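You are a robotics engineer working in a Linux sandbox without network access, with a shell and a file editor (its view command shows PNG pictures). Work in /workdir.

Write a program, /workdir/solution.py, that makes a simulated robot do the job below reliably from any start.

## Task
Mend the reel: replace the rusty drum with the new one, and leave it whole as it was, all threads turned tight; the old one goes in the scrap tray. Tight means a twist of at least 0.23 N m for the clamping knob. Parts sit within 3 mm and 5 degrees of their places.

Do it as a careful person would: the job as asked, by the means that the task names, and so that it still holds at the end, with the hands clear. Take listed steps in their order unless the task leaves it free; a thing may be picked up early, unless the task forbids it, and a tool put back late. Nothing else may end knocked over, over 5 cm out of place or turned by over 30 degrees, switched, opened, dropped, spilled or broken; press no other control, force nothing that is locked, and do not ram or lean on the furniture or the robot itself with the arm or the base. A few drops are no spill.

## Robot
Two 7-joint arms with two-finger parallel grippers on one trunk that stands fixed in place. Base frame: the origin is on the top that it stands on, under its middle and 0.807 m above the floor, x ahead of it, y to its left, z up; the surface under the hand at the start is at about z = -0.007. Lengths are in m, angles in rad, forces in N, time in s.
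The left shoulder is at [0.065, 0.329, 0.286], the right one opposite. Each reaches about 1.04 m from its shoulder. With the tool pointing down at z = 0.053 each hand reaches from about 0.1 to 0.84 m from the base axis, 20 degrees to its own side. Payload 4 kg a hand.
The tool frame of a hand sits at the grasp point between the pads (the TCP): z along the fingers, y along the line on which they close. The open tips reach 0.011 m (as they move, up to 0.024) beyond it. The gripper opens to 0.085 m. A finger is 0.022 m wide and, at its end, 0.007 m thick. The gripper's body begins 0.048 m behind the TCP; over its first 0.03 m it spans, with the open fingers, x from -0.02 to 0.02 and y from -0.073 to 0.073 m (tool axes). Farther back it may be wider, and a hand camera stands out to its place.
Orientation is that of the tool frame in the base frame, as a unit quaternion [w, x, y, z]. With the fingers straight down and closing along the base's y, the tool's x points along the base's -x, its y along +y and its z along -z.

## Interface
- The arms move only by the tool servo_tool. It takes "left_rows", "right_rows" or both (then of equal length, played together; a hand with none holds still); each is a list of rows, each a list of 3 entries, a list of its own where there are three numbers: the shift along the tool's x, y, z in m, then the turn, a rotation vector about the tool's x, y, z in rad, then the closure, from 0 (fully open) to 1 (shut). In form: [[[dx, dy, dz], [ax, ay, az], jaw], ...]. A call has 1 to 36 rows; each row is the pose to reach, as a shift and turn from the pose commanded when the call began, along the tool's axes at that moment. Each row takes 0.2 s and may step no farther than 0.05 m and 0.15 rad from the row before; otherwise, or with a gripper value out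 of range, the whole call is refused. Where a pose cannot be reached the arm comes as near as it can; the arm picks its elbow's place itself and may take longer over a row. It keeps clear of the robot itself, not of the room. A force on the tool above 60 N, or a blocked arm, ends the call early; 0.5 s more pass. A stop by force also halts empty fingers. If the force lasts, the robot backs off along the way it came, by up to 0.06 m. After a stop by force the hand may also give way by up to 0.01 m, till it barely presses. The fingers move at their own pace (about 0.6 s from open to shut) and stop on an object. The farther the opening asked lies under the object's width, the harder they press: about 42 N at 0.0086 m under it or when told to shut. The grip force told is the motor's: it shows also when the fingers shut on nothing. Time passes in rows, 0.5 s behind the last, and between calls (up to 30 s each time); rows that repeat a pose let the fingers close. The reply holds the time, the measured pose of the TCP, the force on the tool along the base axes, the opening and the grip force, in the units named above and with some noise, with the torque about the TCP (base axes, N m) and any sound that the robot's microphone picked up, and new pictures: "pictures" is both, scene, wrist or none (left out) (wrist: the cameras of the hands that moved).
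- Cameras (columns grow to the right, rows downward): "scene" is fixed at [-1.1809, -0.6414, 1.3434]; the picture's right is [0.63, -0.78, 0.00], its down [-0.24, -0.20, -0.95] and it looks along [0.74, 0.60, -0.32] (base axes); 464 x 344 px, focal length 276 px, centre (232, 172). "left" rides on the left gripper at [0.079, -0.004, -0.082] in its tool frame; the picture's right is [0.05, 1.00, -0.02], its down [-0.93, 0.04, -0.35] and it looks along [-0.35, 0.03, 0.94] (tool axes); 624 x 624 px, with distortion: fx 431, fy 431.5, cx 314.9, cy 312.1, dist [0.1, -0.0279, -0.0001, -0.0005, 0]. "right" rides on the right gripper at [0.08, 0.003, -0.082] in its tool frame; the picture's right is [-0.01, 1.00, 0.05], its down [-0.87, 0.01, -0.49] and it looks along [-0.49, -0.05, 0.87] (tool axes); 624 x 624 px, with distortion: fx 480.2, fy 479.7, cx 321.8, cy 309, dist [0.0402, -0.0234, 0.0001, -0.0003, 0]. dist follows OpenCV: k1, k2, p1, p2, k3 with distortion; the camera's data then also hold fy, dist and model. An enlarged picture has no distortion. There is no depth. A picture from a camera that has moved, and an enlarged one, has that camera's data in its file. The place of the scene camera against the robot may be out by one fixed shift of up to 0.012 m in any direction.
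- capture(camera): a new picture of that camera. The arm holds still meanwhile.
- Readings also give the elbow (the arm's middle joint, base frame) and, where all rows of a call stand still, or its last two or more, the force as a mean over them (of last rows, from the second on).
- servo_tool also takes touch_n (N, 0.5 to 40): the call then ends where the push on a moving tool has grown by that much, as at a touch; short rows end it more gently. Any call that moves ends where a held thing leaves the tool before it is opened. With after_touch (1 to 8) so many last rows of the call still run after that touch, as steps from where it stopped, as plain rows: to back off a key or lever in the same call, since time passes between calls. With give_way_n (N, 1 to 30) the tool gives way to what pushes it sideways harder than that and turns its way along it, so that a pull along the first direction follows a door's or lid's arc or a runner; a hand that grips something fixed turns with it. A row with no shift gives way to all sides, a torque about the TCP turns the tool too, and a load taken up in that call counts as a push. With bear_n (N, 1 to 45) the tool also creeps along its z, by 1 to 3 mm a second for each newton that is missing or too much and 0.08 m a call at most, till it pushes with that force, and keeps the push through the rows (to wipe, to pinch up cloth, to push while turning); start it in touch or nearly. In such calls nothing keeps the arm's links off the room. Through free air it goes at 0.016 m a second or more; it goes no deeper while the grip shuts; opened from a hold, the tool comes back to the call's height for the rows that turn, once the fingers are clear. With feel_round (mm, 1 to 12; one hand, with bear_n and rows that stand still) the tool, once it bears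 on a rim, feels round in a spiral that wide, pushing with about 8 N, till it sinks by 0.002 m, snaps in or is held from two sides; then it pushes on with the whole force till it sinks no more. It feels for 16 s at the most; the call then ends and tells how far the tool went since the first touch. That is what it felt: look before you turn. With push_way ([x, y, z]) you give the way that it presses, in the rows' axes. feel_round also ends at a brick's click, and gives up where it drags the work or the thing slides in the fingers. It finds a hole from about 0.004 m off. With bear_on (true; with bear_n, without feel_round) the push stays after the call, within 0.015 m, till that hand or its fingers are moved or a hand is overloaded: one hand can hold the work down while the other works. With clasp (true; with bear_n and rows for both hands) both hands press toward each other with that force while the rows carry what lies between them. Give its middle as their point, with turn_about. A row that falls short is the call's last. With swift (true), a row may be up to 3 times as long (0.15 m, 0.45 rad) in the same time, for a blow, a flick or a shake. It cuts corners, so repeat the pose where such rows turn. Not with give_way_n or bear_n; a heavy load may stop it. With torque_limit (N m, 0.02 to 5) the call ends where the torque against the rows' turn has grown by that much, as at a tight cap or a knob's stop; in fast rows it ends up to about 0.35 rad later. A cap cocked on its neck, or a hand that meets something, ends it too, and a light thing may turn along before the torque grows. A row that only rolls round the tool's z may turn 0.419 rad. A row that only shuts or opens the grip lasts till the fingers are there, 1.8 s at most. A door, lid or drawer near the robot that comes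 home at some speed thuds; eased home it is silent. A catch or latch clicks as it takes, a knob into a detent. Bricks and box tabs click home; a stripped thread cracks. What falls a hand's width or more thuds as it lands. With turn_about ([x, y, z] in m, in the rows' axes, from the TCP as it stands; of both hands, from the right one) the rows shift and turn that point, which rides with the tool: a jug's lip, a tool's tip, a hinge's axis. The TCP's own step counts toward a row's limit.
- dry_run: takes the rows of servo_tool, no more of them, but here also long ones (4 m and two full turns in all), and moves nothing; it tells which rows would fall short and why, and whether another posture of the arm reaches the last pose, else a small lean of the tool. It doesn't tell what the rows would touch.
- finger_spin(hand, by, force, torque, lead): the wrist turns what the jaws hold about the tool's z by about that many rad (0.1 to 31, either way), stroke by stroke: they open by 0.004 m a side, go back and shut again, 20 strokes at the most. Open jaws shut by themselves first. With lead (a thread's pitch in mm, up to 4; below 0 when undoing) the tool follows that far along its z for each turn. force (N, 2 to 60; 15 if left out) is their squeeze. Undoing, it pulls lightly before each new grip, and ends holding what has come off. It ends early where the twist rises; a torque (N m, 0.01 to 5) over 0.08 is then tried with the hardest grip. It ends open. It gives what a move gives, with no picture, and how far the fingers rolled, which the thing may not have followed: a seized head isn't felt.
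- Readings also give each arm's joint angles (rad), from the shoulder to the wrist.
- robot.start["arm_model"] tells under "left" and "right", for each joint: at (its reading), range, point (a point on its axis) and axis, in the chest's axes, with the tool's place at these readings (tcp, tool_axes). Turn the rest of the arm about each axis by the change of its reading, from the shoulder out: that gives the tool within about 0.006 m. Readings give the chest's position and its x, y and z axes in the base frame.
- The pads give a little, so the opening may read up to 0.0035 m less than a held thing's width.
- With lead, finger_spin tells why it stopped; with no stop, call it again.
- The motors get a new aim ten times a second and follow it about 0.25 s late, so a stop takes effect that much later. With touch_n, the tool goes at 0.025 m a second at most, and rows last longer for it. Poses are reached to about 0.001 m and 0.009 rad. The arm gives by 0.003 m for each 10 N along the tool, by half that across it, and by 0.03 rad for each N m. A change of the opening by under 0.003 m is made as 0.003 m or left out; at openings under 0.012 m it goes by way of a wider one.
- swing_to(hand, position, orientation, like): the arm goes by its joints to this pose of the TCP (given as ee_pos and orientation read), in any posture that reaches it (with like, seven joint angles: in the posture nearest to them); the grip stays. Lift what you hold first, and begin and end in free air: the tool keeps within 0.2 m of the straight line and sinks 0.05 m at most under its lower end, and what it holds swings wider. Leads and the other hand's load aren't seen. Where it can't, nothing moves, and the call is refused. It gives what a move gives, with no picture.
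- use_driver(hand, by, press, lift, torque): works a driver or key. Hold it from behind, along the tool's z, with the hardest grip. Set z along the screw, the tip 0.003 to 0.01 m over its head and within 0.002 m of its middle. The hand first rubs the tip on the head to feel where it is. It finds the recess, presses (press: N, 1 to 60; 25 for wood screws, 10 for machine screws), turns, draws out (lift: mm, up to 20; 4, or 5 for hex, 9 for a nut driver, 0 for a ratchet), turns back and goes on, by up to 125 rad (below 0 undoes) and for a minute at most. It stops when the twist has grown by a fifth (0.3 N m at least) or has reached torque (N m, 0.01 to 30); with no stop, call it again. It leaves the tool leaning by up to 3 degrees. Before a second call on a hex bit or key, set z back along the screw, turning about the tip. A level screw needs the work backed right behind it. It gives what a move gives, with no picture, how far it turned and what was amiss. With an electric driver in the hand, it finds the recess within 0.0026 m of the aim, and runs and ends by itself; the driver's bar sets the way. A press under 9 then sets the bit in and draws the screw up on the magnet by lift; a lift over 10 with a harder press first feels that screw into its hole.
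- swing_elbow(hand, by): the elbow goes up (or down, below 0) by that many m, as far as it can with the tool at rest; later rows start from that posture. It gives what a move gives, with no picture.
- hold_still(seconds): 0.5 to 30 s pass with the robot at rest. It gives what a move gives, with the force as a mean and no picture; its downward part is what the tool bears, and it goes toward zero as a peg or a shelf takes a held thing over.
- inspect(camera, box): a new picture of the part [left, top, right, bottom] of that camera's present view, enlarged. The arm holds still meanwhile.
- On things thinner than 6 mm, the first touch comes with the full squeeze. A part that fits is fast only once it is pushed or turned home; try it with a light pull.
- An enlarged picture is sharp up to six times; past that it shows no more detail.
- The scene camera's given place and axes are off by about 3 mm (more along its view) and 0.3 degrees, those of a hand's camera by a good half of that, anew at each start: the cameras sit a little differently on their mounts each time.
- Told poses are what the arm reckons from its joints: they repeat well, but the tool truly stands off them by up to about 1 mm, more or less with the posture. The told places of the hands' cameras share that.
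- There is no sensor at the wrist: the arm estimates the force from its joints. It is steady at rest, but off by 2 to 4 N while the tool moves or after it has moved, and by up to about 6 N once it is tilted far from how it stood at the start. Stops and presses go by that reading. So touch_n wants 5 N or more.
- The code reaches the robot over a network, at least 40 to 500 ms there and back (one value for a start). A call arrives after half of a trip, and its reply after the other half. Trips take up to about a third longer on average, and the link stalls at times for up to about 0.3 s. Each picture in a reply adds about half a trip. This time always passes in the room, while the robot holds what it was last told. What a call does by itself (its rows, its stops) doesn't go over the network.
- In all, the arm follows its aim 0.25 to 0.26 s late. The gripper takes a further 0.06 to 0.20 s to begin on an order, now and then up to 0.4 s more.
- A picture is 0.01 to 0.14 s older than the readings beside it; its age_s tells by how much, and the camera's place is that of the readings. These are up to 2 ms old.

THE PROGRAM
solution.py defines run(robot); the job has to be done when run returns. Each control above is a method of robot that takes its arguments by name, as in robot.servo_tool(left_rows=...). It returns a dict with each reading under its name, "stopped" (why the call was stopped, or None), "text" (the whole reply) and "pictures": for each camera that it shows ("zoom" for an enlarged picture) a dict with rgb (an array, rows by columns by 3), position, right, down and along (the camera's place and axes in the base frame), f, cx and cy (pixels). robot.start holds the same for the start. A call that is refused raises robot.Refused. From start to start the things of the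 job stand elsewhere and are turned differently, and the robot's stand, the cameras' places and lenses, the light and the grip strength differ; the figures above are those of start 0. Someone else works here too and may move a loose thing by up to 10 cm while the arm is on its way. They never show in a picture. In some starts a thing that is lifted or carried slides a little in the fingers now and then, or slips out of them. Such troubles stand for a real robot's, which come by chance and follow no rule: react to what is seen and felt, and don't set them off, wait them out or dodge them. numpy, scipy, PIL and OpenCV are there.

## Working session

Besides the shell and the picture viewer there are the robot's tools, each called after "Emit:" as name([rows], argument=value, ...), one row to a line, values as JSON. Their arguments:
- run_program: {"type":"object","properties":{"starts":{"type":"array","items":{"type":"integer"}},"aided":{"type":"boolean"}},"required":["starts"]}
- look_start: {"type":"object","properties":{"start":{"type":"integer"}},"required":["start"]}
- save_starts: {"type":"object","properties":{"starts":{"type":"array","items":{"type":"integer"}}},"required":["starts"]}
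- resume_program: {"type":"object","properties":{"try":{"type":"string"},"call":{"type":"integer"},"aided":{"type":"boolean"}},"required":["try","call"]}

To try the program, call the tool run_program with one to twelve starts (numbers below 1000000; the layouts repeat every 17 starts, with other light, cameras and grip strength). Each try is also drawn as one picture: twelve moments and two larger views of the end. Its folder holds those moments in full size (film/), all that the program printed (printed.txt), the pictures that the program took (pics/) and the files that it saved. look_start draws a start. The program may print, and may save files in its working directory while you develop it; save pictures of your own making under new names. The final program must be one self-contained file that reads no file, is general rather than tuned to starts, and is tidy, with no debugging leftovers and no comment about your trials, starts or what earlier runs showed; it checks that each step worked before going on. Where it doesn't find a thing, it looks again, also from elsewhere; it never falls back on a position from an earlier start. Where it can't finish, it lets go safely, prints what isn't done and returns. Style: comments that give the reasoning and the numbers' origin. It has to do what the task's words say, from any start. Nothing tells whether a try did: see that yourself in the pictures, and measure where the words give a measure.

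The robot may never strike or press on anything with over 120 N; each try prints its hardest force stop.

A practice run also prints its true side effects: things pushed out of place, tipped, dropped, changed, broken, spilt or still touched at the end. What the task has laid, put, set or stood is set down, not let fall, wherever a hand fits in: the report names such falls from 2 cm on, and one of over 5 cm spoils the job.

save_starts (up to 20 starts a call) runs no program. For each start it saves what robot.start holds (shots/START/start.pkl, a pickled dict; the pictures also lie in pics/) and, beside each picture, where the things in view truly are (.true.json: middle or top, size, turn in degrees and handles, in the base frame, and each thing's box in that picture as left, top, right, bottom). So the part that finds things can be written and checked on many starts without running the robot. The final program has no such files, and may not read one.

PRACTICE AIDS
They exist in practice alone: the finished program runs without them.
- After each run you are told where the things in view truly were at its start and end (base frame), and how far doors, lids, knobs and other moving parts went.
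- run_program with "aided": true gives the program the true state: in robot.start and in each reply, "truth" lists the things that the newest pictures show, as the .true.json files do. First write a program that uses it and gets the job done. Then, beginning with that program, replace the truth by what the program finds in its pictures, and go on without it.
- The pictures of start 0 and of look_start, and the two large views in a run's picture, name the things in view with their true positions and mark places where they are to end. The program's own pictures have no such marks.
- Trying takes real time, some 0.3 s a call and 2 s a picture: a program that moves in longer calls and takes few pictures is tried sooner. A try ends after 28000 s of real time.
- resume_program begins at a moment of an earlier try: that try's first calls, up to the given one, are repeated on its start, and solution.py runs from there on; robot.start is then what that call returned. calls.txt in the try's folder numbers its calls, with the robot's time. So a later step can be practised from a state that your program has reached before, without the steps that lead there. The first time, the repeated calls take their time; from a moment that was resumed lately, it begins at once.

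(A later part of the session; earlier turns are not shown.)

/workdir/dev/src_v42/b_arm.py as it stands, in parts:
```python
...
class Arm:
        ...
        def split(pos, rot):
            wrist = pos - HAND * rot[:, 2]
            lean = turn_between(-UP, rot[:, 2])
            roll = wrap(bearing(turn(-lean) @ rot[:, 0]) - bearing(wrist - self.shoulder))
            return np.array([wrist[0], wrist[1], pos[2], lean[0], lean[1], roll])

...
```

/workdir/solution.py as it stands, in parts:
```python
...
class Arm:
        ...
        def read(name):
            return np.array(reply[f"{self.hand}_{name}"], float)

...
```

View /tmp/m.png

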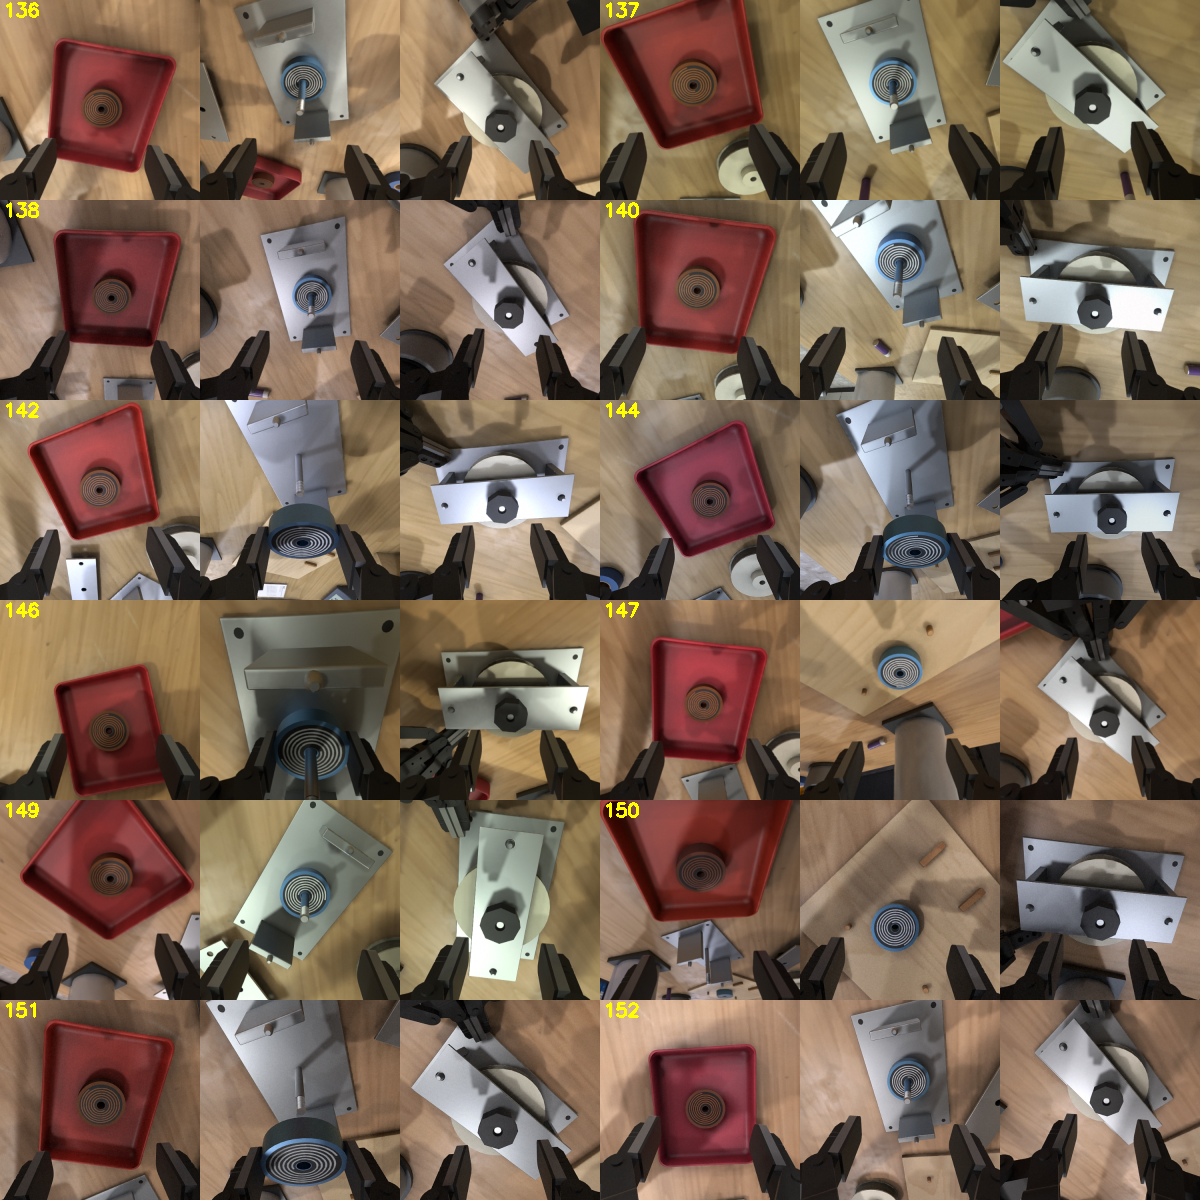

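```bash
cd /workdir && wc -l solution.py && md5sum solution.py && cat dev/verify.py && ls -d */ && ls runs 2>/dev/null | tail -15
```

```text
1707 solution.py
d3230e32094e1137e1c6a5cba10f67df  solution.py
import sys, glob, os, cv2, numpy as np
rows = []
for d in sys.argv[1:]:
    fs = sorted([f for f in glob.glob(d + '/pics/*.png') if not os.path.basename(f).startswith('000')], key=lambda f: int(os.path.basename(f).split('_')[0]))[10:]
    ims = [cv2.imread(f) for f in fs]; c = [im[150:470, 170:470].astype(float) + 8 for im in ims]
    red = [((x[..., 2] / x[..., 1] > 1.6) & (x[..., 1] / x[..., 0] < 1.35)).mean() for x in c]; blue = [((x[..., 0] / x[..., 2] > 1.5) & (x[..., 0] > 80)).mean() for x in c]
    t = max(i for i, r in enumerate(red) if r > 0.6 * max(red)); b = [i for i, v in enumerate(blue) if v > 0.012 and i > t]; k = 0
    while k + 1 < len(b) and b[k + 1] == b[k] + 1: k += 1
    row = np.hstack([cv2.resize(ims[i][40:540, 70:570], (200, 200), interpolation=cv2.INTER_AREA) for i in (t, b[k], -1)]); cv2.putText(row, d.split('start')[1], (3, 16), 0, 0.6, (0, 255, 255), 2); rows.append(row)
if len(rows) % 2: rows.append(rows[0] * 0)
cv2.imwrite('/tmp/m.png', np.vstack([np.hstack(rows[i:i + 2]) for i in range(0, len(rows), 2)]))
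__pycache__/
dev/
pics/
runs/
shots/
start0/
042_start133
042_start134
042_start135
043_start136
043_start137
043_start138
043_start140
043_start142
043_start144
043_start146
043_start147
043_start149
043_start150
043_start151
043_start152
```

Emit:
run_program(starts=[139,141,143,145,148])

```text
start 139: the program ran to its end; ended at 1081 s after 420 calls; force stops 0; side effects: none; picture: runs/044_start139/film.png
truly, at the start (base frame, m): reel frame middle [0.393, 0.246, 0.03], turned -98.0 degrees; new drum middle [0.245, -0.011, 0.011], turned 14.0 degrees; strap spool middle [0.393, 0.246, 0.031], turned -98.0 degrees; side plate middle [0.393, 0.246, 0.049], turned -98.0 degrees; clamping knob middle [0.393, 0.246, 0.059], turned -98.0 degrees; reel scrap top [0.326, 0.498, 0.0], turned -97.0 degrees; punch lever middle [0.67, 0.654, 0.275], turned to -0.0 degrees (shut 0.0, open 60.0); reel parts board middle [0.261, -0.043, 0.004], turned -94.0 degrees; reel leaflet middle [0.602, 0.219, 0.263], turned -93.0 degrees; postage label printer print button middle [0.542, -0.17, 0.088], slid to -0.0 (shut 0.0, open 0.002); punch waste drawer middle [0.577, 0.661, 0.007], slid to 0.0 (shut 0.0, open 0.117); punch pins middle [0.68, 0.653, 0.07], slid to -0.0 (shut 0.0, open 0.015); scrap tray middle [0.326, 0.498, 0.01], turned -97.0 degrees; heavy hole punch middle [0.613, 0.658, 0.046], turned -95.0 degrees; leaflet riser middle [0.583, 0.221, 0.063], turned -93.0 degrees; label roll lid middle [0.62, -0.15, 0.092], turned to -0.0 degrees (shut 0.0, open 100.0)
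truly, at the end (base frame, m): reel frame middle [0.392, 0.243, 0.03], turned -98.0 degrees; strap spool middle [0.392, 0.243, 0.031], turned -91.0 degrees; side plate middle [0.392, 0.243, 0.049], turned -98.0 degrees; clamping knob middle [0.392, 0.243, 0.059], turned -27.0 degrees; rusty drum middle [0.325, 0.495, 0.007], turned 60.0 degrees; reel scrap top [0.326, 0.498, 0.0], turned -97.0 degrees; calculator minus key middle [0.187, -0.575, 0.013], slid to -0.0 (shut 0.0, open 0.002); calculator times key middle [0.216, -0.575, 0.015], slid to -0.0 (shut 0.0, open 0.002); calculator three key middle [0.188, -0.545, 0.013], slid to -0.0 (shut 0.0, open 0.002); calculator six key middle [0.217, -0.545, 0.015], slid to -0.0 (shut 0.0, open 0.002); calculator plus key middle [0.158, -0.574, 0.01], slid to -0.0 (shut 0.0, open 0.002); calculator equals key middle [0.159, -0.544, 0.01], slid to -0.0 (shut 0.0, open 0.002); calculator divide key middle [0.245, -0.575, 0.018], slid to -0.0 (shut 0.0, open 0.002); calculator nine key middle [0.246, -0.545, 0.018], slid to -0.0 (shut 0.0, open 0.002); calculator two key middle [0.188, -0.515, 0.013], slid to -0.0 (shut 0.0, open 0.002); calculator five key middle [0.217, -0.515, 0.015], slid to -0.0 (shut 0.0, open 0.002)
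truly, parts that move: punch lever turns from 0 (shut) to 60 (open) degrees: -0 at the start, -0 to -0 on the way, -0 at the end; postage label printer print button slides from 0 (shut) to 2 (open) mm: -0 at the start, -0 to -0 on the way, -0 at the end; punch waste drawer slides from 0 (shut) to 117 (open) mm: 0 at the start, 0 to 0 on the way, 0 at the end; punch pins slides from 0 (shut) to 15 (open) mm: -0 at the start, -0 to -0 on the way, -0 at the end; label roll lid turns from 0 (shut) to 100 (open) degrees: -0 at the start, -0 to -0 on the way, -0 at the end; calculator eight key slides from 0 (shut) to 2 (open) mm: -0 at the start, -0 to -0 on the way, -0 at the end; calculator four key slides from 0 (shut) to 2 (open) mm: -0 at the start, -0 to -0 on the way, -0 at the end; calculator seven key slides from 0 (shut) to 2 (open) mm: -0 at the start, -0 to -0 on the way, -0 at the end
The reel is mended.

start 141: the program ran to its end; ended at 1072 s after 435 calls; force stops 0; side effects: none; picture: runs/044_start141/film.png
truly, at the start (base frame, m): reel frame middle [0.318, -0.041, 0.027], turned -52.0 degrees; new drum middle [0.316, -0.299, 0.008], turned 56.0 degrees; strap spool middle [0.318, -0.041, 0.028], turned -52.0 degrees; side plate middle [0.318, -0.041, 0.045], turned -52.0 degrees; clamping knob middle [0.318, -0.041, 0.055], turned -52.0 degrees; reel scrap top [0.232, 0.204, -0.003], turned -73.0 degrees; reel leaflet middle [0.578, -0.079, 0.261], turned -86.0 degrees; punch lever middle [0.626, 0.364, 0.269], turned to -0.0 degrees (shut 0.0, open 60.0); postage label printer print button middle [0.614, -0.47, 0.088], slid to -0.0 (shut 0.0, open 0.002); leaflet riser middle [0.559, -0.08, 0.06], turned -86.0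 degrees; label roll lid middle [0.689, -0.438, 0.091], turned to -0.0 degrees (shut 0.0, open 100.0); reel parts board middle [0.284, -0.335, 0.001], turned -85.0 degrees; postage label printer middle [0.643, -0.441, 0.039], turned -87.0 degrees; scrap tray middle [0.232, 0.204, 0.006], turned -73.0 degrees; punch pins middle [0.636, 0.365, 0.067], slid to -0.0 (shut 0.0, open 0.015); punch waste drawer middle [0.534, 0.359, 0.005], slid to 0.0 (shut 0.0, open 0.115)
truly, at the end (base frame, m): reel frame middle [0.315, -0.043, 0.027], turned -58.0 degrees; strap spool middle [0.314, -0.043, 0.028], turned -60.0 degrees; side plate middle [0.314, -0.044, 0.045], turned -58.0 degrees; clamping knob middle [0.315, -0.043, 0.055], turned -135.0 degrees; rusty drum middle [0.232, 0.205, 0.004], turned -75.0 degrees; reel scrap top [0.232, 0.204, -0.003], turned -73.0 degrees; receipt pad middle [0.308, -0.692, -0.005], turned -84.0 degrees; reel parts board middle [0.284, -0.335, 0.001], turned -85.0 degrees; small blue t-shirt middle [0.137, -0.873, 0.027], its own corners (two of the hem, then the upper outer ends) [[0.058, -0.886, -0.006], [0.129, -0.87, -0.006], [0.192, -0.968, -0.006], [0.078, -0.801, -0.006]], the middle of its top edge [0.226, -0.892, 0.001], 19% lying open
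truly, parts that move: punch lever turns from 0 (shut) to 60 (open) degrees: -0 at the start, -0 to -0 on the way, -0 at the end; postage label printer print button slides from 0 (shut) to 2 (open) mm: -0 at the start, -0 to -0 on the way, -0 at the end; label roll lid turns from 0 (shut) to 100 (open) degrees: -0 at the start, -0 to -0 on the way, -0 at the end; punch pins slides from 0 (shut) to 15 (open) mm: -0 at the start, -0 to -0 on the way, -0 at the end; punch waste drawer slides from 0 (shut) to 115 (open) mm: 0 at the start, 0 to 0 on the way, 0 at the end; calculator clear key slides from 0 (shut) to 2 (open) mm: -0 at the start, -0 to -0 on the way, -0 at the end; middle left bench drawer slides from 0 (shut) to 450 (open) mm: 0 at the start, 0 to 0 on the way, 0 at the end; calculator one key slides from 0 (shut) to 2 (open) mm: -0 at the start, -0 to -0 on the way, -0 at the end
The reel is mended.

start 143: the program ran to its end; ended at 1050 s after 447 calls; force stops 0; side effects: none; picture: runs/044_start143/film.png
truly, at the start (base frame, m): reel frame middle [0.272, 0.27, 0.029], turned -95.0 degrees; new drum middle [0.221, -0.056, 0.009], turned 120.0 degrees; strap spool middle [0.272, 0.27, 0.03], turned -95.0 degrees; side plate middle [0.272, 0.27, 0.049], turned -95.0 degrees; clamping knob middle [0.272, 0.27, 0.059], turned -95.0 degrees; reel scrap top [0.325, 0.513, -0.002], turned -90.0 degrees; reel leaflet middle [0.598, 0.175, 0.261], turned -98.0 degrees; punch lever middle [0.696, 0.639, 0.267], turned to -0.0 degrees (shut 0.0, open 60.0); leaflet riser middle [0.58, 0.177, 0.061], turned -98.0 degrees; scrap tray middle [0.325, 0.513, 0.008], turned -90.0 degrees; reel parts board middle [0.293, -0.09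, 0.003], turned -96.0 degrees; punch waste drawer middle [0.606, 0.648, 0.005], slid to 0.0 (shut 0.0, open 0.114); punch pins middle [0.707, 0.638, 0.067], slid to -0.0 (shut 0.0, open 0.015); postage label printer print button middle [0.56, -0.183, 0.084], slid to -0.0 (shut 0.0, open 0.002); heavy hole punch middle [0.641, 0.644, 0.043], turned -95.0 degrees; label roll lid middle [0.636, -0.164, 0.087], turned to -0.0 degrees (shut 0.0, open 100.0)
truly, at the end (base frame, m): reel frame middle [0.27, 0.268, 0.029], turned -94.0 degrees; strap spool middle [0.27, 0.269, 0.03], turned -93.0 degrees; side plate middle [0.27, 0.269, 0.049], turned -94.0 degrees; clamping knob middle [0.27, 0.268, 0.059], turned -98.0 degrees; reel scrap top [0.325, 0.513, -0.002], turned -90.0 degrees; calculator minus key middle [0.2, -0.583, 0.011], slid to -0.0 (shut 0.0, open 0.002); calculator three key middle [0.2, -0.553, 0.011], slid to -0.0 (shut 0.0, open 0.002); calculator plus key middle [0.171, -0.582, 0.008], slid to -0.0 (shut 0.0, open 0.002); calculator equals key middle [0.171, -0.552, 0.008], slid to -0.0 (shut 0.0, open 0.002); calculator times key middle [0.229, -0.584, 0.014], slid to -0.0 (shut 0.0, open 0.002); calculator six key middle [0.229, -0.554, 0.014], slid to -0.0 (shut 0.0, open 0.002); calculator two key middle [0.201, -0.523, 0.011], slid to -0.0 (shut 0.0, open 0.002); calculator zero key middle [0.172, -0.522, 0.008], slid to -0.0 (shut 0.0, open 0.002); calculator five key middle [0.23, -0.524, 0.014], slid to -0.0 (shut 0.0, open 0.002); calculator divide key middle [0.258, -0.584, 0.017], slid to -0.0 (shut 0.0, open 0.002); calculator nine key middle [0.258, -0.554, 0.017], slid to -0.0 (shut 0.0, open 0.002)
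truly, parts that move: punch lever turns from 0 (shut) to 60 (open) degrees: -0 at the start, -0 to -0 on the way, -0 at the end; punch waste drawer slides from 0 (shut) to 114 (open) mm: 0 at the start, 0 to 0 on the way, 0 at the end; punch pins slides from 0 (shut) to 15 (open) mm: -0 at the start, -0 to -0 on the way, -0 at the end; postage label printer print button slides from 0 (shut) to 2 (open) mm: -0 at the start, -0 to -0 on the way, -0 at the end; label roll lid turns from 0 (shut) to 100 (open) degrees: -0 at the start, -0 to -0 on the way, -0 at the end; top left bench drawer slides from 0 (shut) to 450 (open) mm: 0 at the start, 0 to 0 on the way, 0 at the end; postal scale tare button slides from 0 (shut) to 2 (open) mm: -0 at the start, -0 to -0 on the way, -0 at the end; calculator seven key slides from 0 (shut) to 2 (open) mm: -0 at the start, -0 to -0 on the way, -0 at the end
The reel is mended.

start 145: the program ran to its end; ended at 1005 s after 417 calls; force stops 0; side effects: none; picture: runs/044_start145/film.png
truly, at the start (base frame, m): reel frame middle [0.248, -0.044, 0.033], turned -67.0 degrees; new drum middle [0.218, -0.324, 0.014], turned -32.0 degrees; strap spool middle [0.248, -0.044, 0.034], turned -67.0 degrees; side plate middle [0.248, -0.044, 0.052], turned -67.0 degrees; clamping knob middle [0.248, -0.044, 0.063], turned -17.0 degrees; reel scrap top [0.167, 0.159, 0.003], turned -87.0 degrees; reel leaflet middle [0.551, -0.106, 0.267], turned -96.0 degrees; leaflet riser middle [0.533, -0.104, 0.067], turned -96.0 degrees; postage label printer print button middle [0.499, -0.471, 0.093], slid to -0.0 (shut 0.0, open 0.002); label roll lid middle [0.576, -0.443, 0.097], turned to -0.0 degrees (shut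 0.0, open 100.0); reel parts board middle [0.259, -0.335, 0.008], turned -86.0 degrees; postage label printer middle [0.53, -0.443, 0.045], turned -89.0 degrees; scrap tray middle [0.167, 0.159, 0.013], turned -87.0 degrees; punch waste drawer middle [0.46, 0.361, 0.011], slid to 0.0 (shut 0.0, open 0.117); heavy hole punch middle [0.496, 0.362, 0.05], turned -89.0 degrees
truly, at the end (base frame, m): reel frame middle [0.247, -0.046, 0.033], turned -69.0 degrees; strap spool middle [0.247, -0.046, 0.034], turned -68.0 degrees; side plate middle [0.247, -0.047, 0.052], turned -69.0 degrees; clamping knob middle [0.247, -0.046, 0.062], turned 7.0 degrees; rusty drum middle [0.166, 0.156, 0.011], turned -90.0 degrees; reel scrap top [0.167, 0.159, 0.003], turned -87.0 degrees; receipt pad middle [0.182, -0.677, 0.002], turned -86.0 degrees; calculator four key middle [0.204, -0.812, 0.019], slid to -0.0 (shut 0.0, open 0.002); calculator seven key middle [0.233, -0.81, 0.022], slid to -0.0 (shut 0.0, open 0.002); calculator one key middle [0.175, -0.815, 0.016], slid to -0.0 (shut 0.0, open 0.002); calculator clear key middle [0.146, -0.817, 0.013], slid to -0.0 (shut 0.0, open 0.002); reel parts board middle [0.259, -0.335, 0.008], turned -86.0 degrees; calculator five key middle [0.206, -0.842, 0.019], slid to -0.0 (shut 0.0, open 0.002); calculator eight key middle [0.235, -0.84, 0.022], slid to -0.0 (shut 0.0, open 0.002); postal scale tare button middle [0.406, -0.739, 0.027], slid to -0.0 (shut 0.0, open 0.002); desk calculator middle [0.219, -0.856, 0.013], turned -85.0 degrees
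truly, parts that move: postage label printer print button slides from 0 (shut) to 2 (open) mm: -0 at the start, -0 to -0 on the way, -0 at the end; label roll lid turns from 0 (shut) to 100 (open) degrees: -0 at the start, -0 to -0 on the way, -0 at the end; punch waste drawer slides from 0 (shut) to 117 (open) mm: 0 at the start, 0 to 0 on the way, 0 at the end; punch pins slides from 0 (shut) to 15 (open) mm: -0 at the start, -0 to -0 on the way, -0 at the end; calculator one key slides from 0 (shut) to 2 (open) mm: -0 at the start, -0 to -0 on the way, -0 at the end; calculator clear key slides from 0 (shut) to 2 (open) mm: -0 at the start, -0 to -0 on the way, -0 at the end; top left bench drawer slides from 0 (shut) to 450 (open) mm: 0 at the start, 0 to 0 on the way, 0 at the end; calculator four key slides from 0 (shut) to 2 (open) mm: -0 at the start, -0 to -0 on the way, -0 at the end
The reel is mended.

start 148: the program ran to its end; ended at 1084 s after 415 calls; force stops 0; side effects: none; picture: runs/044_start148/film.png
truly, at the start (base frame, m): reel frame middle [0.25, -0.054, 0.034], turned -55.0 degrees; new drum middle [0.25, -0.242, 0.015], turned -163.0 degrees; strap spool middle [0.25, -0.054, 0.035], turned -55.0 degrees; side plate middle [0.25, -0.054, 0.053], turned -55.0 degrees; clamping knob middle [0.25, -0.054, 0.064], turned -180.0 degrees; reel scrap top [0.239, 0.249, 0.004], turned -85.0 degrees; reel leaflet middle [0.552, -0.101, 0.267], turned -99.0 degrees; leaflet riser middle [0.534, -0.098, 0.067], turned -99.0 degrees; reel parts board middle [0.24, -0.32, 0.008], turned -105.0 degrees; label roll lid middle [0.567, -0.475, 0.093], turned to -0.0 degrees (shut 0.0, open 100.0); postage label printer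 middle [0.523, -0.47, 0.044], turned -96.0 degrees; scrap tray middle [0.239, 0.249, 0.015], turned -85.0 degrees; punch lever middle [0.644, 0.327, 0.271], turned to -0.0 degrees (shut 0.0, open 60.0); postage label printer plug middle [0.667, -0.567, 0.169], turned -96.0 degrees; punch waste drawer middle [0.554, 0.337, 0.011], slid to 0.0 (shut 0.0, open 0.113)
truly, at the end (base frame, m): reel frame middle [0.249, -0.058, 0.034], turned -55.0 degrees; new drum middle [0.249, -0.058, 0.011], turned -99.0 degrees; strap spool middle [0.25, -0.058, 0.035], turned -57.0 degrees; side plate middle [0.25, -0.058, 0.053], turned -55.0 degrees; clamping knob middle [0.249, -0.058, 0.063], turned -78.0 degrees; rusty drum middle [0.239, 0.253, 0.012], turned -80.0 degrees; reel scrap top [0.239, 0.25, 0.004], turned -85.0 degrees; receipt pad middle [0.15, -0.659, 0.002], turned -93.0 degrees; calculator seven key middle [0.184, -0.797, 0.023], slid to -0.0 (shut 0.0, open 0.002); calculator four key middle [0.155, -0.796, 0.02], slid to -0.0 (shut 0.0, open 0.002); calculator one key middle [0.126, -0.795, 0.017], slid to -0.0 (shut 0.0, open 0.002); calculator clear key middle [0.097, -0.794, 0.014], slid to -0.0 (shut 0.0, open 0.002); calculator eight key middle [0.182, -0.827, 0.023], slid to -0.0 (shut 0.0, open 0.002); calculator five key middle [0.153, -0.826, 0.02], slid to -0.0 (shut 0.0, open 0.002); postal scale tare button middle [0.365, -0.749, 0.027], slid to -0.0 (shut 0.0, open 0.002); calculator two key middle [0.125, -0.825, 0.017], slid to -0.0 (shut 0.0, open 0.002)
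truly, parts that move: label roll lid turns from 0 (shut) to 100 (open) degrees: -0 at the start, -0 to -0 on the way, -0 at the end; punch lever turns from 0 (shut) to 60 (open) degrees: -0 at the start, -0 to -0 on the way, -0 at the end; punch waste drawer slides from 0 (shut) to 113 (open) mm: 0 at the start, 0 to 0 on the way, 0 at the end; postage label printer print button slides from 0 (shut) to 2 (open) mm: -0 at the start, -0 to -0 on the way, -0 at the end; postal scale tare button slides from 0 (shut) to 2 (open) mm: -0 at the start, -0 to -0 on the way, -0 at the end; calculator seven key slides from 0 (shut) to 2 (open) mm: -0 at the start, -0 to -0 on the way, -0 at the end; calculator four key slides from 0 (shut) to 2 (open) mm: -0 at the start, -0 to -0 on the way, -0 at the end; calculator one key slides from 0 (shut) to 2 (open) mm: -0 at the start, -0 to -0 on the way, -0 at the end
The reel is mended.
```

```bash
cd /workdir && cat > dev/verify2.py <<'EOF'
import sys, glob, os, cv2, numpy as np
rows = []
for d in sys.argv[2:]:
    fs = sorted([f for f in glob.glob(d + '/pics/*.png') if not os.path.basename(f).startswith('000')], key=lambda f: int(os.path.basename(f).split('_')[0]))[10:]
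    ims = [cv2.imread(f) for f in fs]; c = [im[150:470, 170:470].astype(float) + 8 for im in ims]
    red = [((x[..., 2] / x[..., 1] > 1.6) & (x[..., 1] / x[..., 0] < 1.35)).mean() for x in c]; blue = [((x[..., 0] / x[..., 2] > 1.5) & (x[..., 0] > 80)).mean() for x in c]
    t = max(i for i, r in enumerate(red) if r > 0.6 * max(red)); b = [i for i, v in enumerate(blue) if v > 0.012 and i > t]; k = 0
    while k + 1 < len(b) and b[k + 1] == b[k] + 1: k += 1
    idx = [t] + [min(b[k] + j, len(ims) - 1) for j in range(0, 7)] + [len(ims) - 1]
    tiles = []
    for i in idx:
        im = cv2.resize(ims[i][40:540, 70:570], (200, 200), interpolation=cv2.INTER_AREA)
        cv2.putText(im, os.path.basename(fs[i])[:-4], (3, 194), 0, 0.45, (0, 255, 0), 1); tiles.append(im)
    row = np.hstack(tiles); cv2.putText(row, d.split('start')[1], (3, 16), 0, 0.6, (0, 255, 255), 2); rows.append(row)
cv2.imwrite(sys.argv[1], np.vstack(rows))
EOF
python3 dev/verify2.py /tmp/m1.png runs/043_start{142,144,147,150,151}
python3 dev/verify2.py /tmp/m2.png runs/044_start{139,141,143,145,148}
head -5 runs/044_start139/calls.txt | cut -c1-250
for d in runs/043_start* runs/044_start*; do echo "== $d: $(cat $d/printed.txt | tr '\n' ' ')"; grep -i -E "left the|slip|thud|leaves|crack|blocked" $d/calls.txt | cut -c1-220; done
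```

```text
1 2.5 s servo_tool
2 4.2 s servo_tool
3 9.3 s servo_tool
4 12.0 s swing_to
5 17.0 s servo_tool
== runs/043_start136: The reel is mended. 
== runs/043_start137: the part slipped out of the fingers; trying again the part slipped out of the fingers; trying again The reel is mended. 
== runs/043_start138: The reel is mended. 
== runs/043_start140: the part slipped out of the fingers; trying again The reel is mended. 
== runs/043_start142: The reel is mended. 
== runs/043_start144: the fingers shut to 0.019 m, not on the spool; trying again the spool was not where it had been; trying again The reel is mended. 
== runs/043_start146: The reel is mended. 
== runs/043_start147: The reel is mended. 
== runs/043_start149: the part slipped out of the fingers; trying again The reel is mended. 
== runs/043_start150: The reel is mended. 
== runs/043_start151: the fingers shut to 0.019 m, not on the spool; trying again the spool was not where it had been; trying again the part slipped out of the fingers; trying again The reel is mended. 
== runs/043_start152: The reel is mended. 
== runs/044_start139: The reel is mended. 
== runs/044_start141: The reel is mended. 
== runs/044_start143: The reel is mended. 
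== runs/044_start145: The reel is mended. 
== runs/044_start148: The reel is mended. 
```

View /tmp/m1.png

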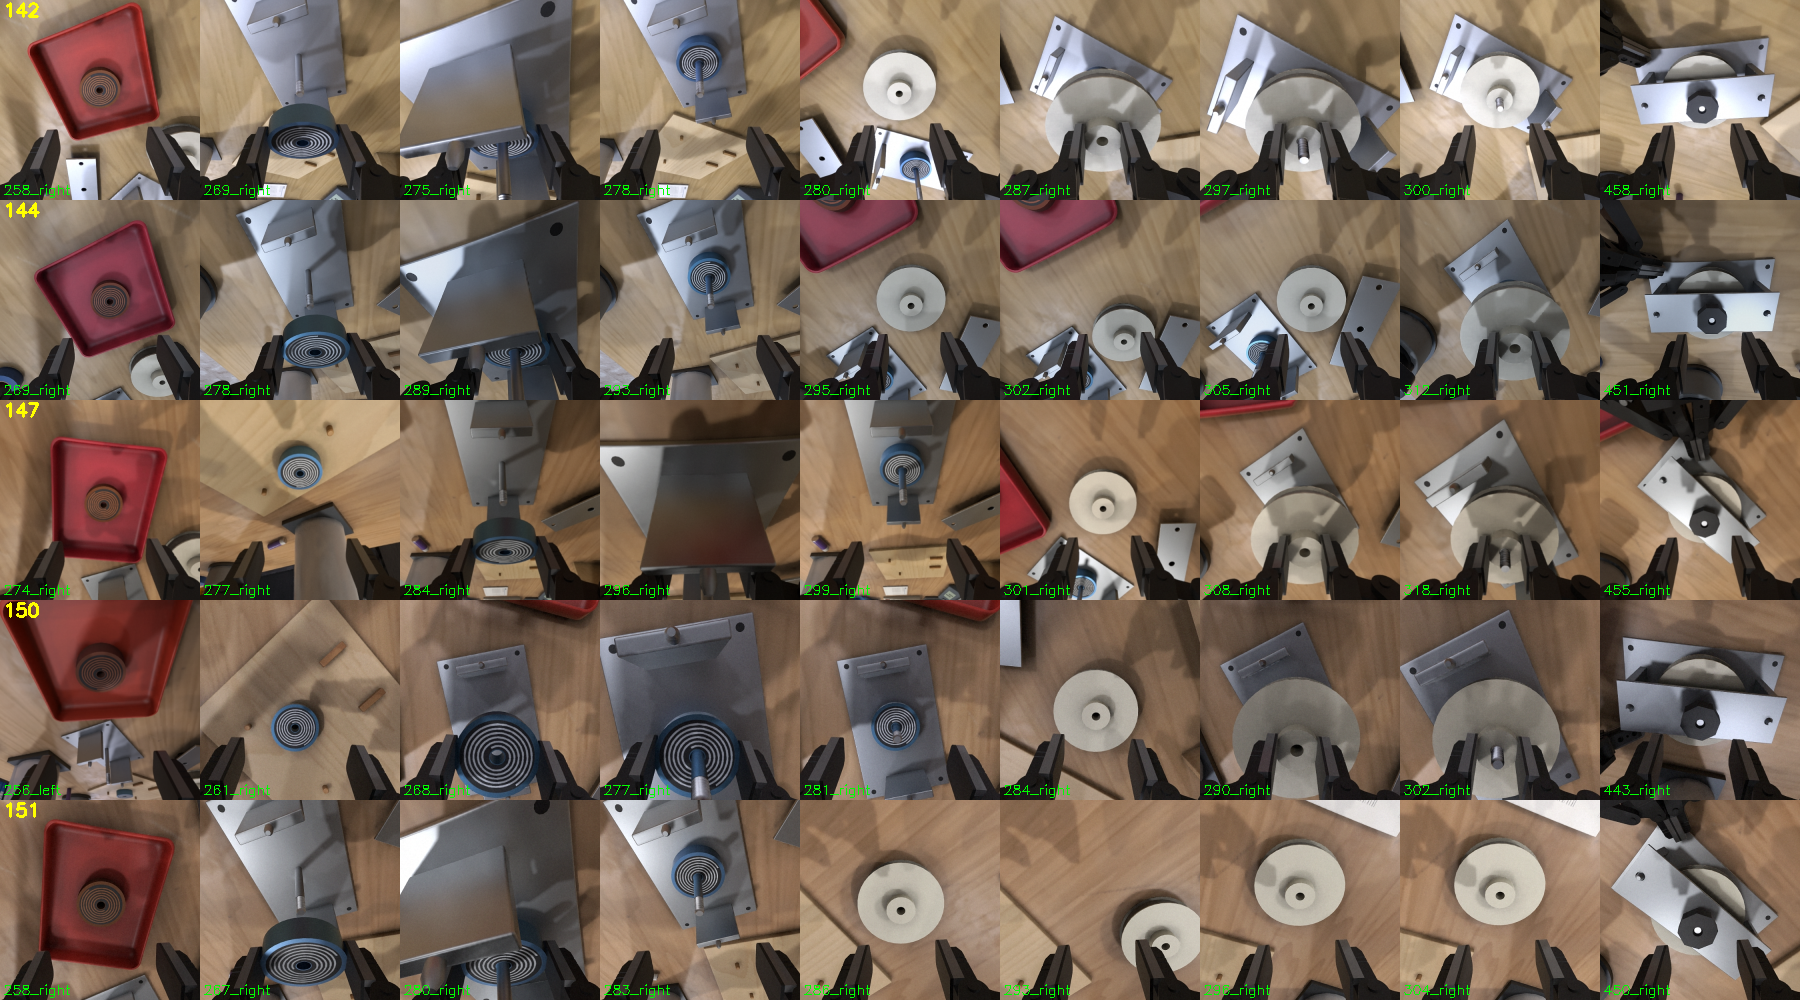

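View /tmp/m2.png

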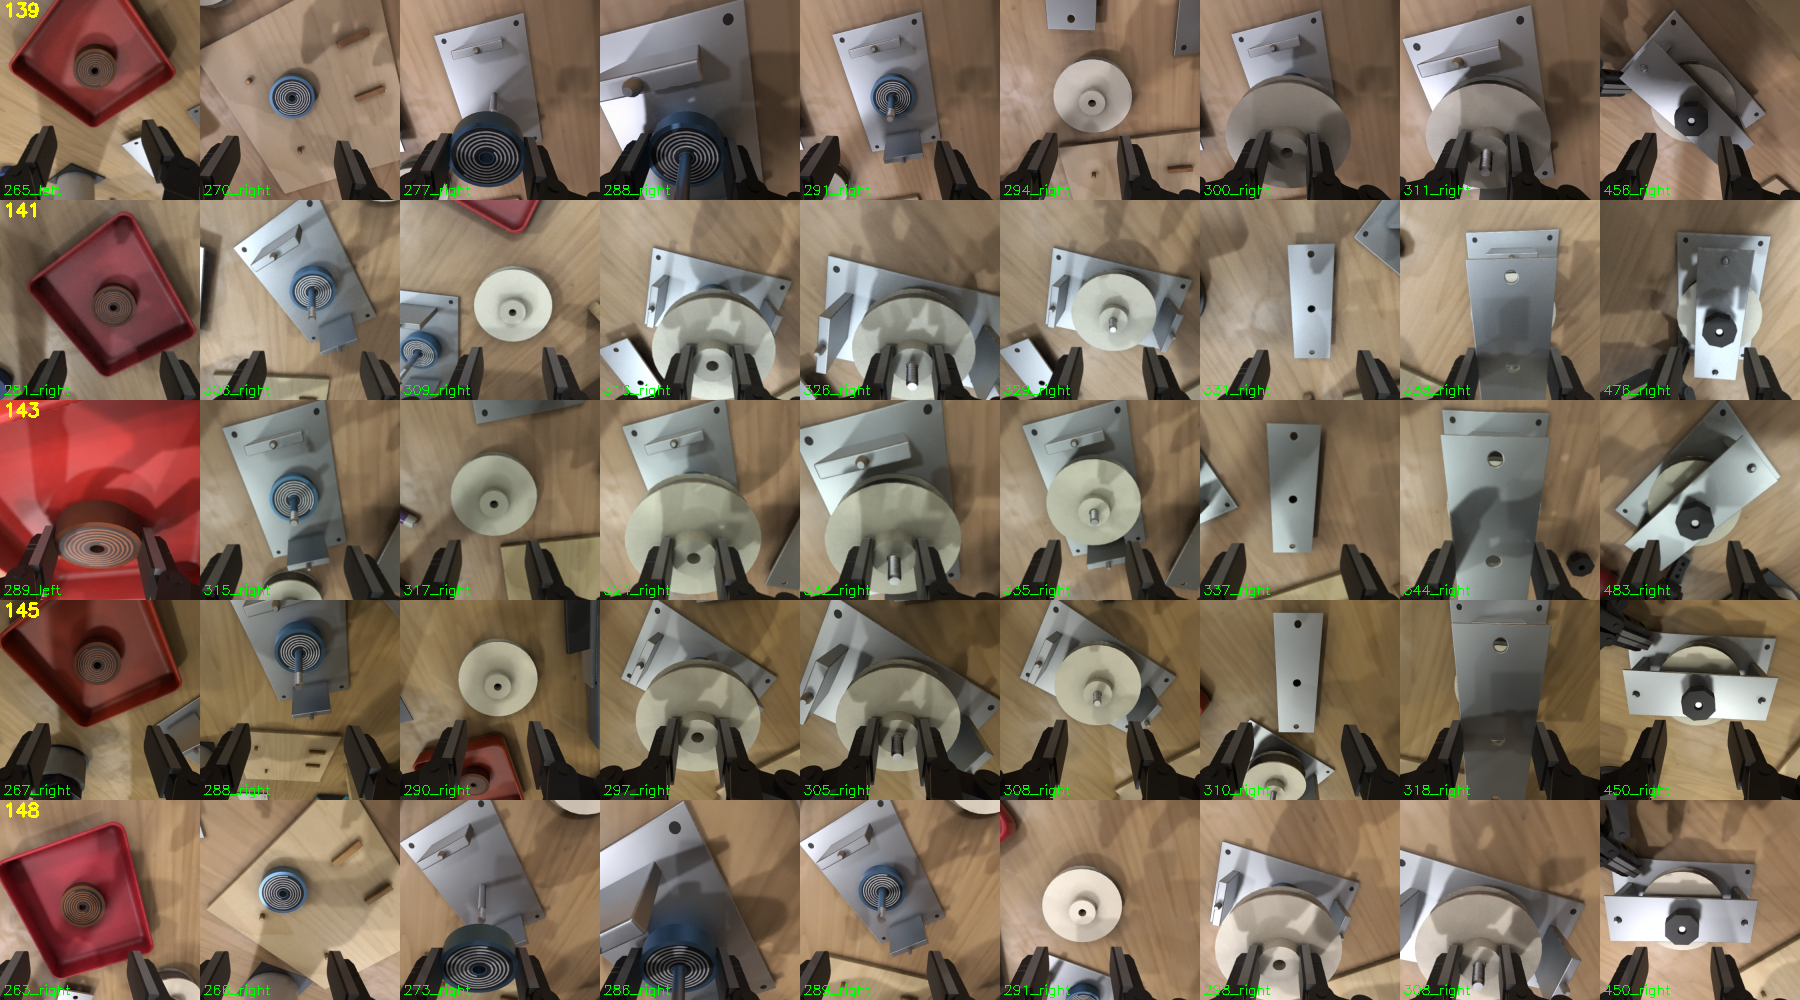

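```bash
cd /workdir && ls runs/044_start143/pics | grep png | awk -F_ '$1>=285 && $1<=300' ; ls runs/044_start143/film | tail -5; python3 - <<'EOF'
import glob, os, cv2, numpy as np
d='runs/044_start143'
fs=sorted([f for f in glob.glob(d+'/pics/*.png') if 289<=int(os.path.basename(f).split('_')[0])<=298])
cv2.imwrite('/tmp/m3.png', np.hstack([cv2.resize(cv2.imread(f),(400,400)) for f in fs]))
EOF
md5sum solution.py; python3 -c "import ast;ast.parse(open('solution.py').read())"; grep -n -E "open\(|truth|pickle|imwrite|np\.load|np\.save" solution.py
```

```text
289_left.png
292_left.png
297_right.png
07_437s.png
08_543s.png
09_675s.png
10_925s.png
11_1050s.png
d3230e32094e1137e1c6a5cba10f67df  solution.py
```

View /tmp/m3.png

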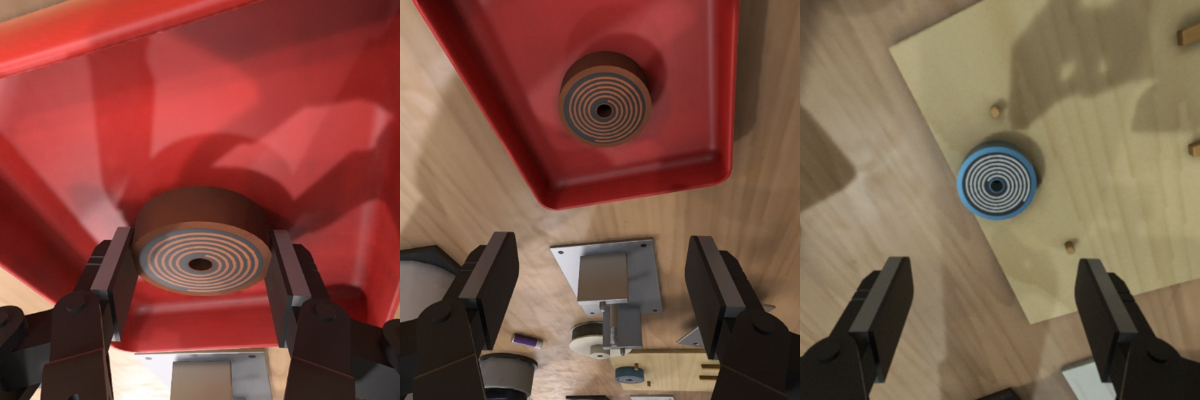

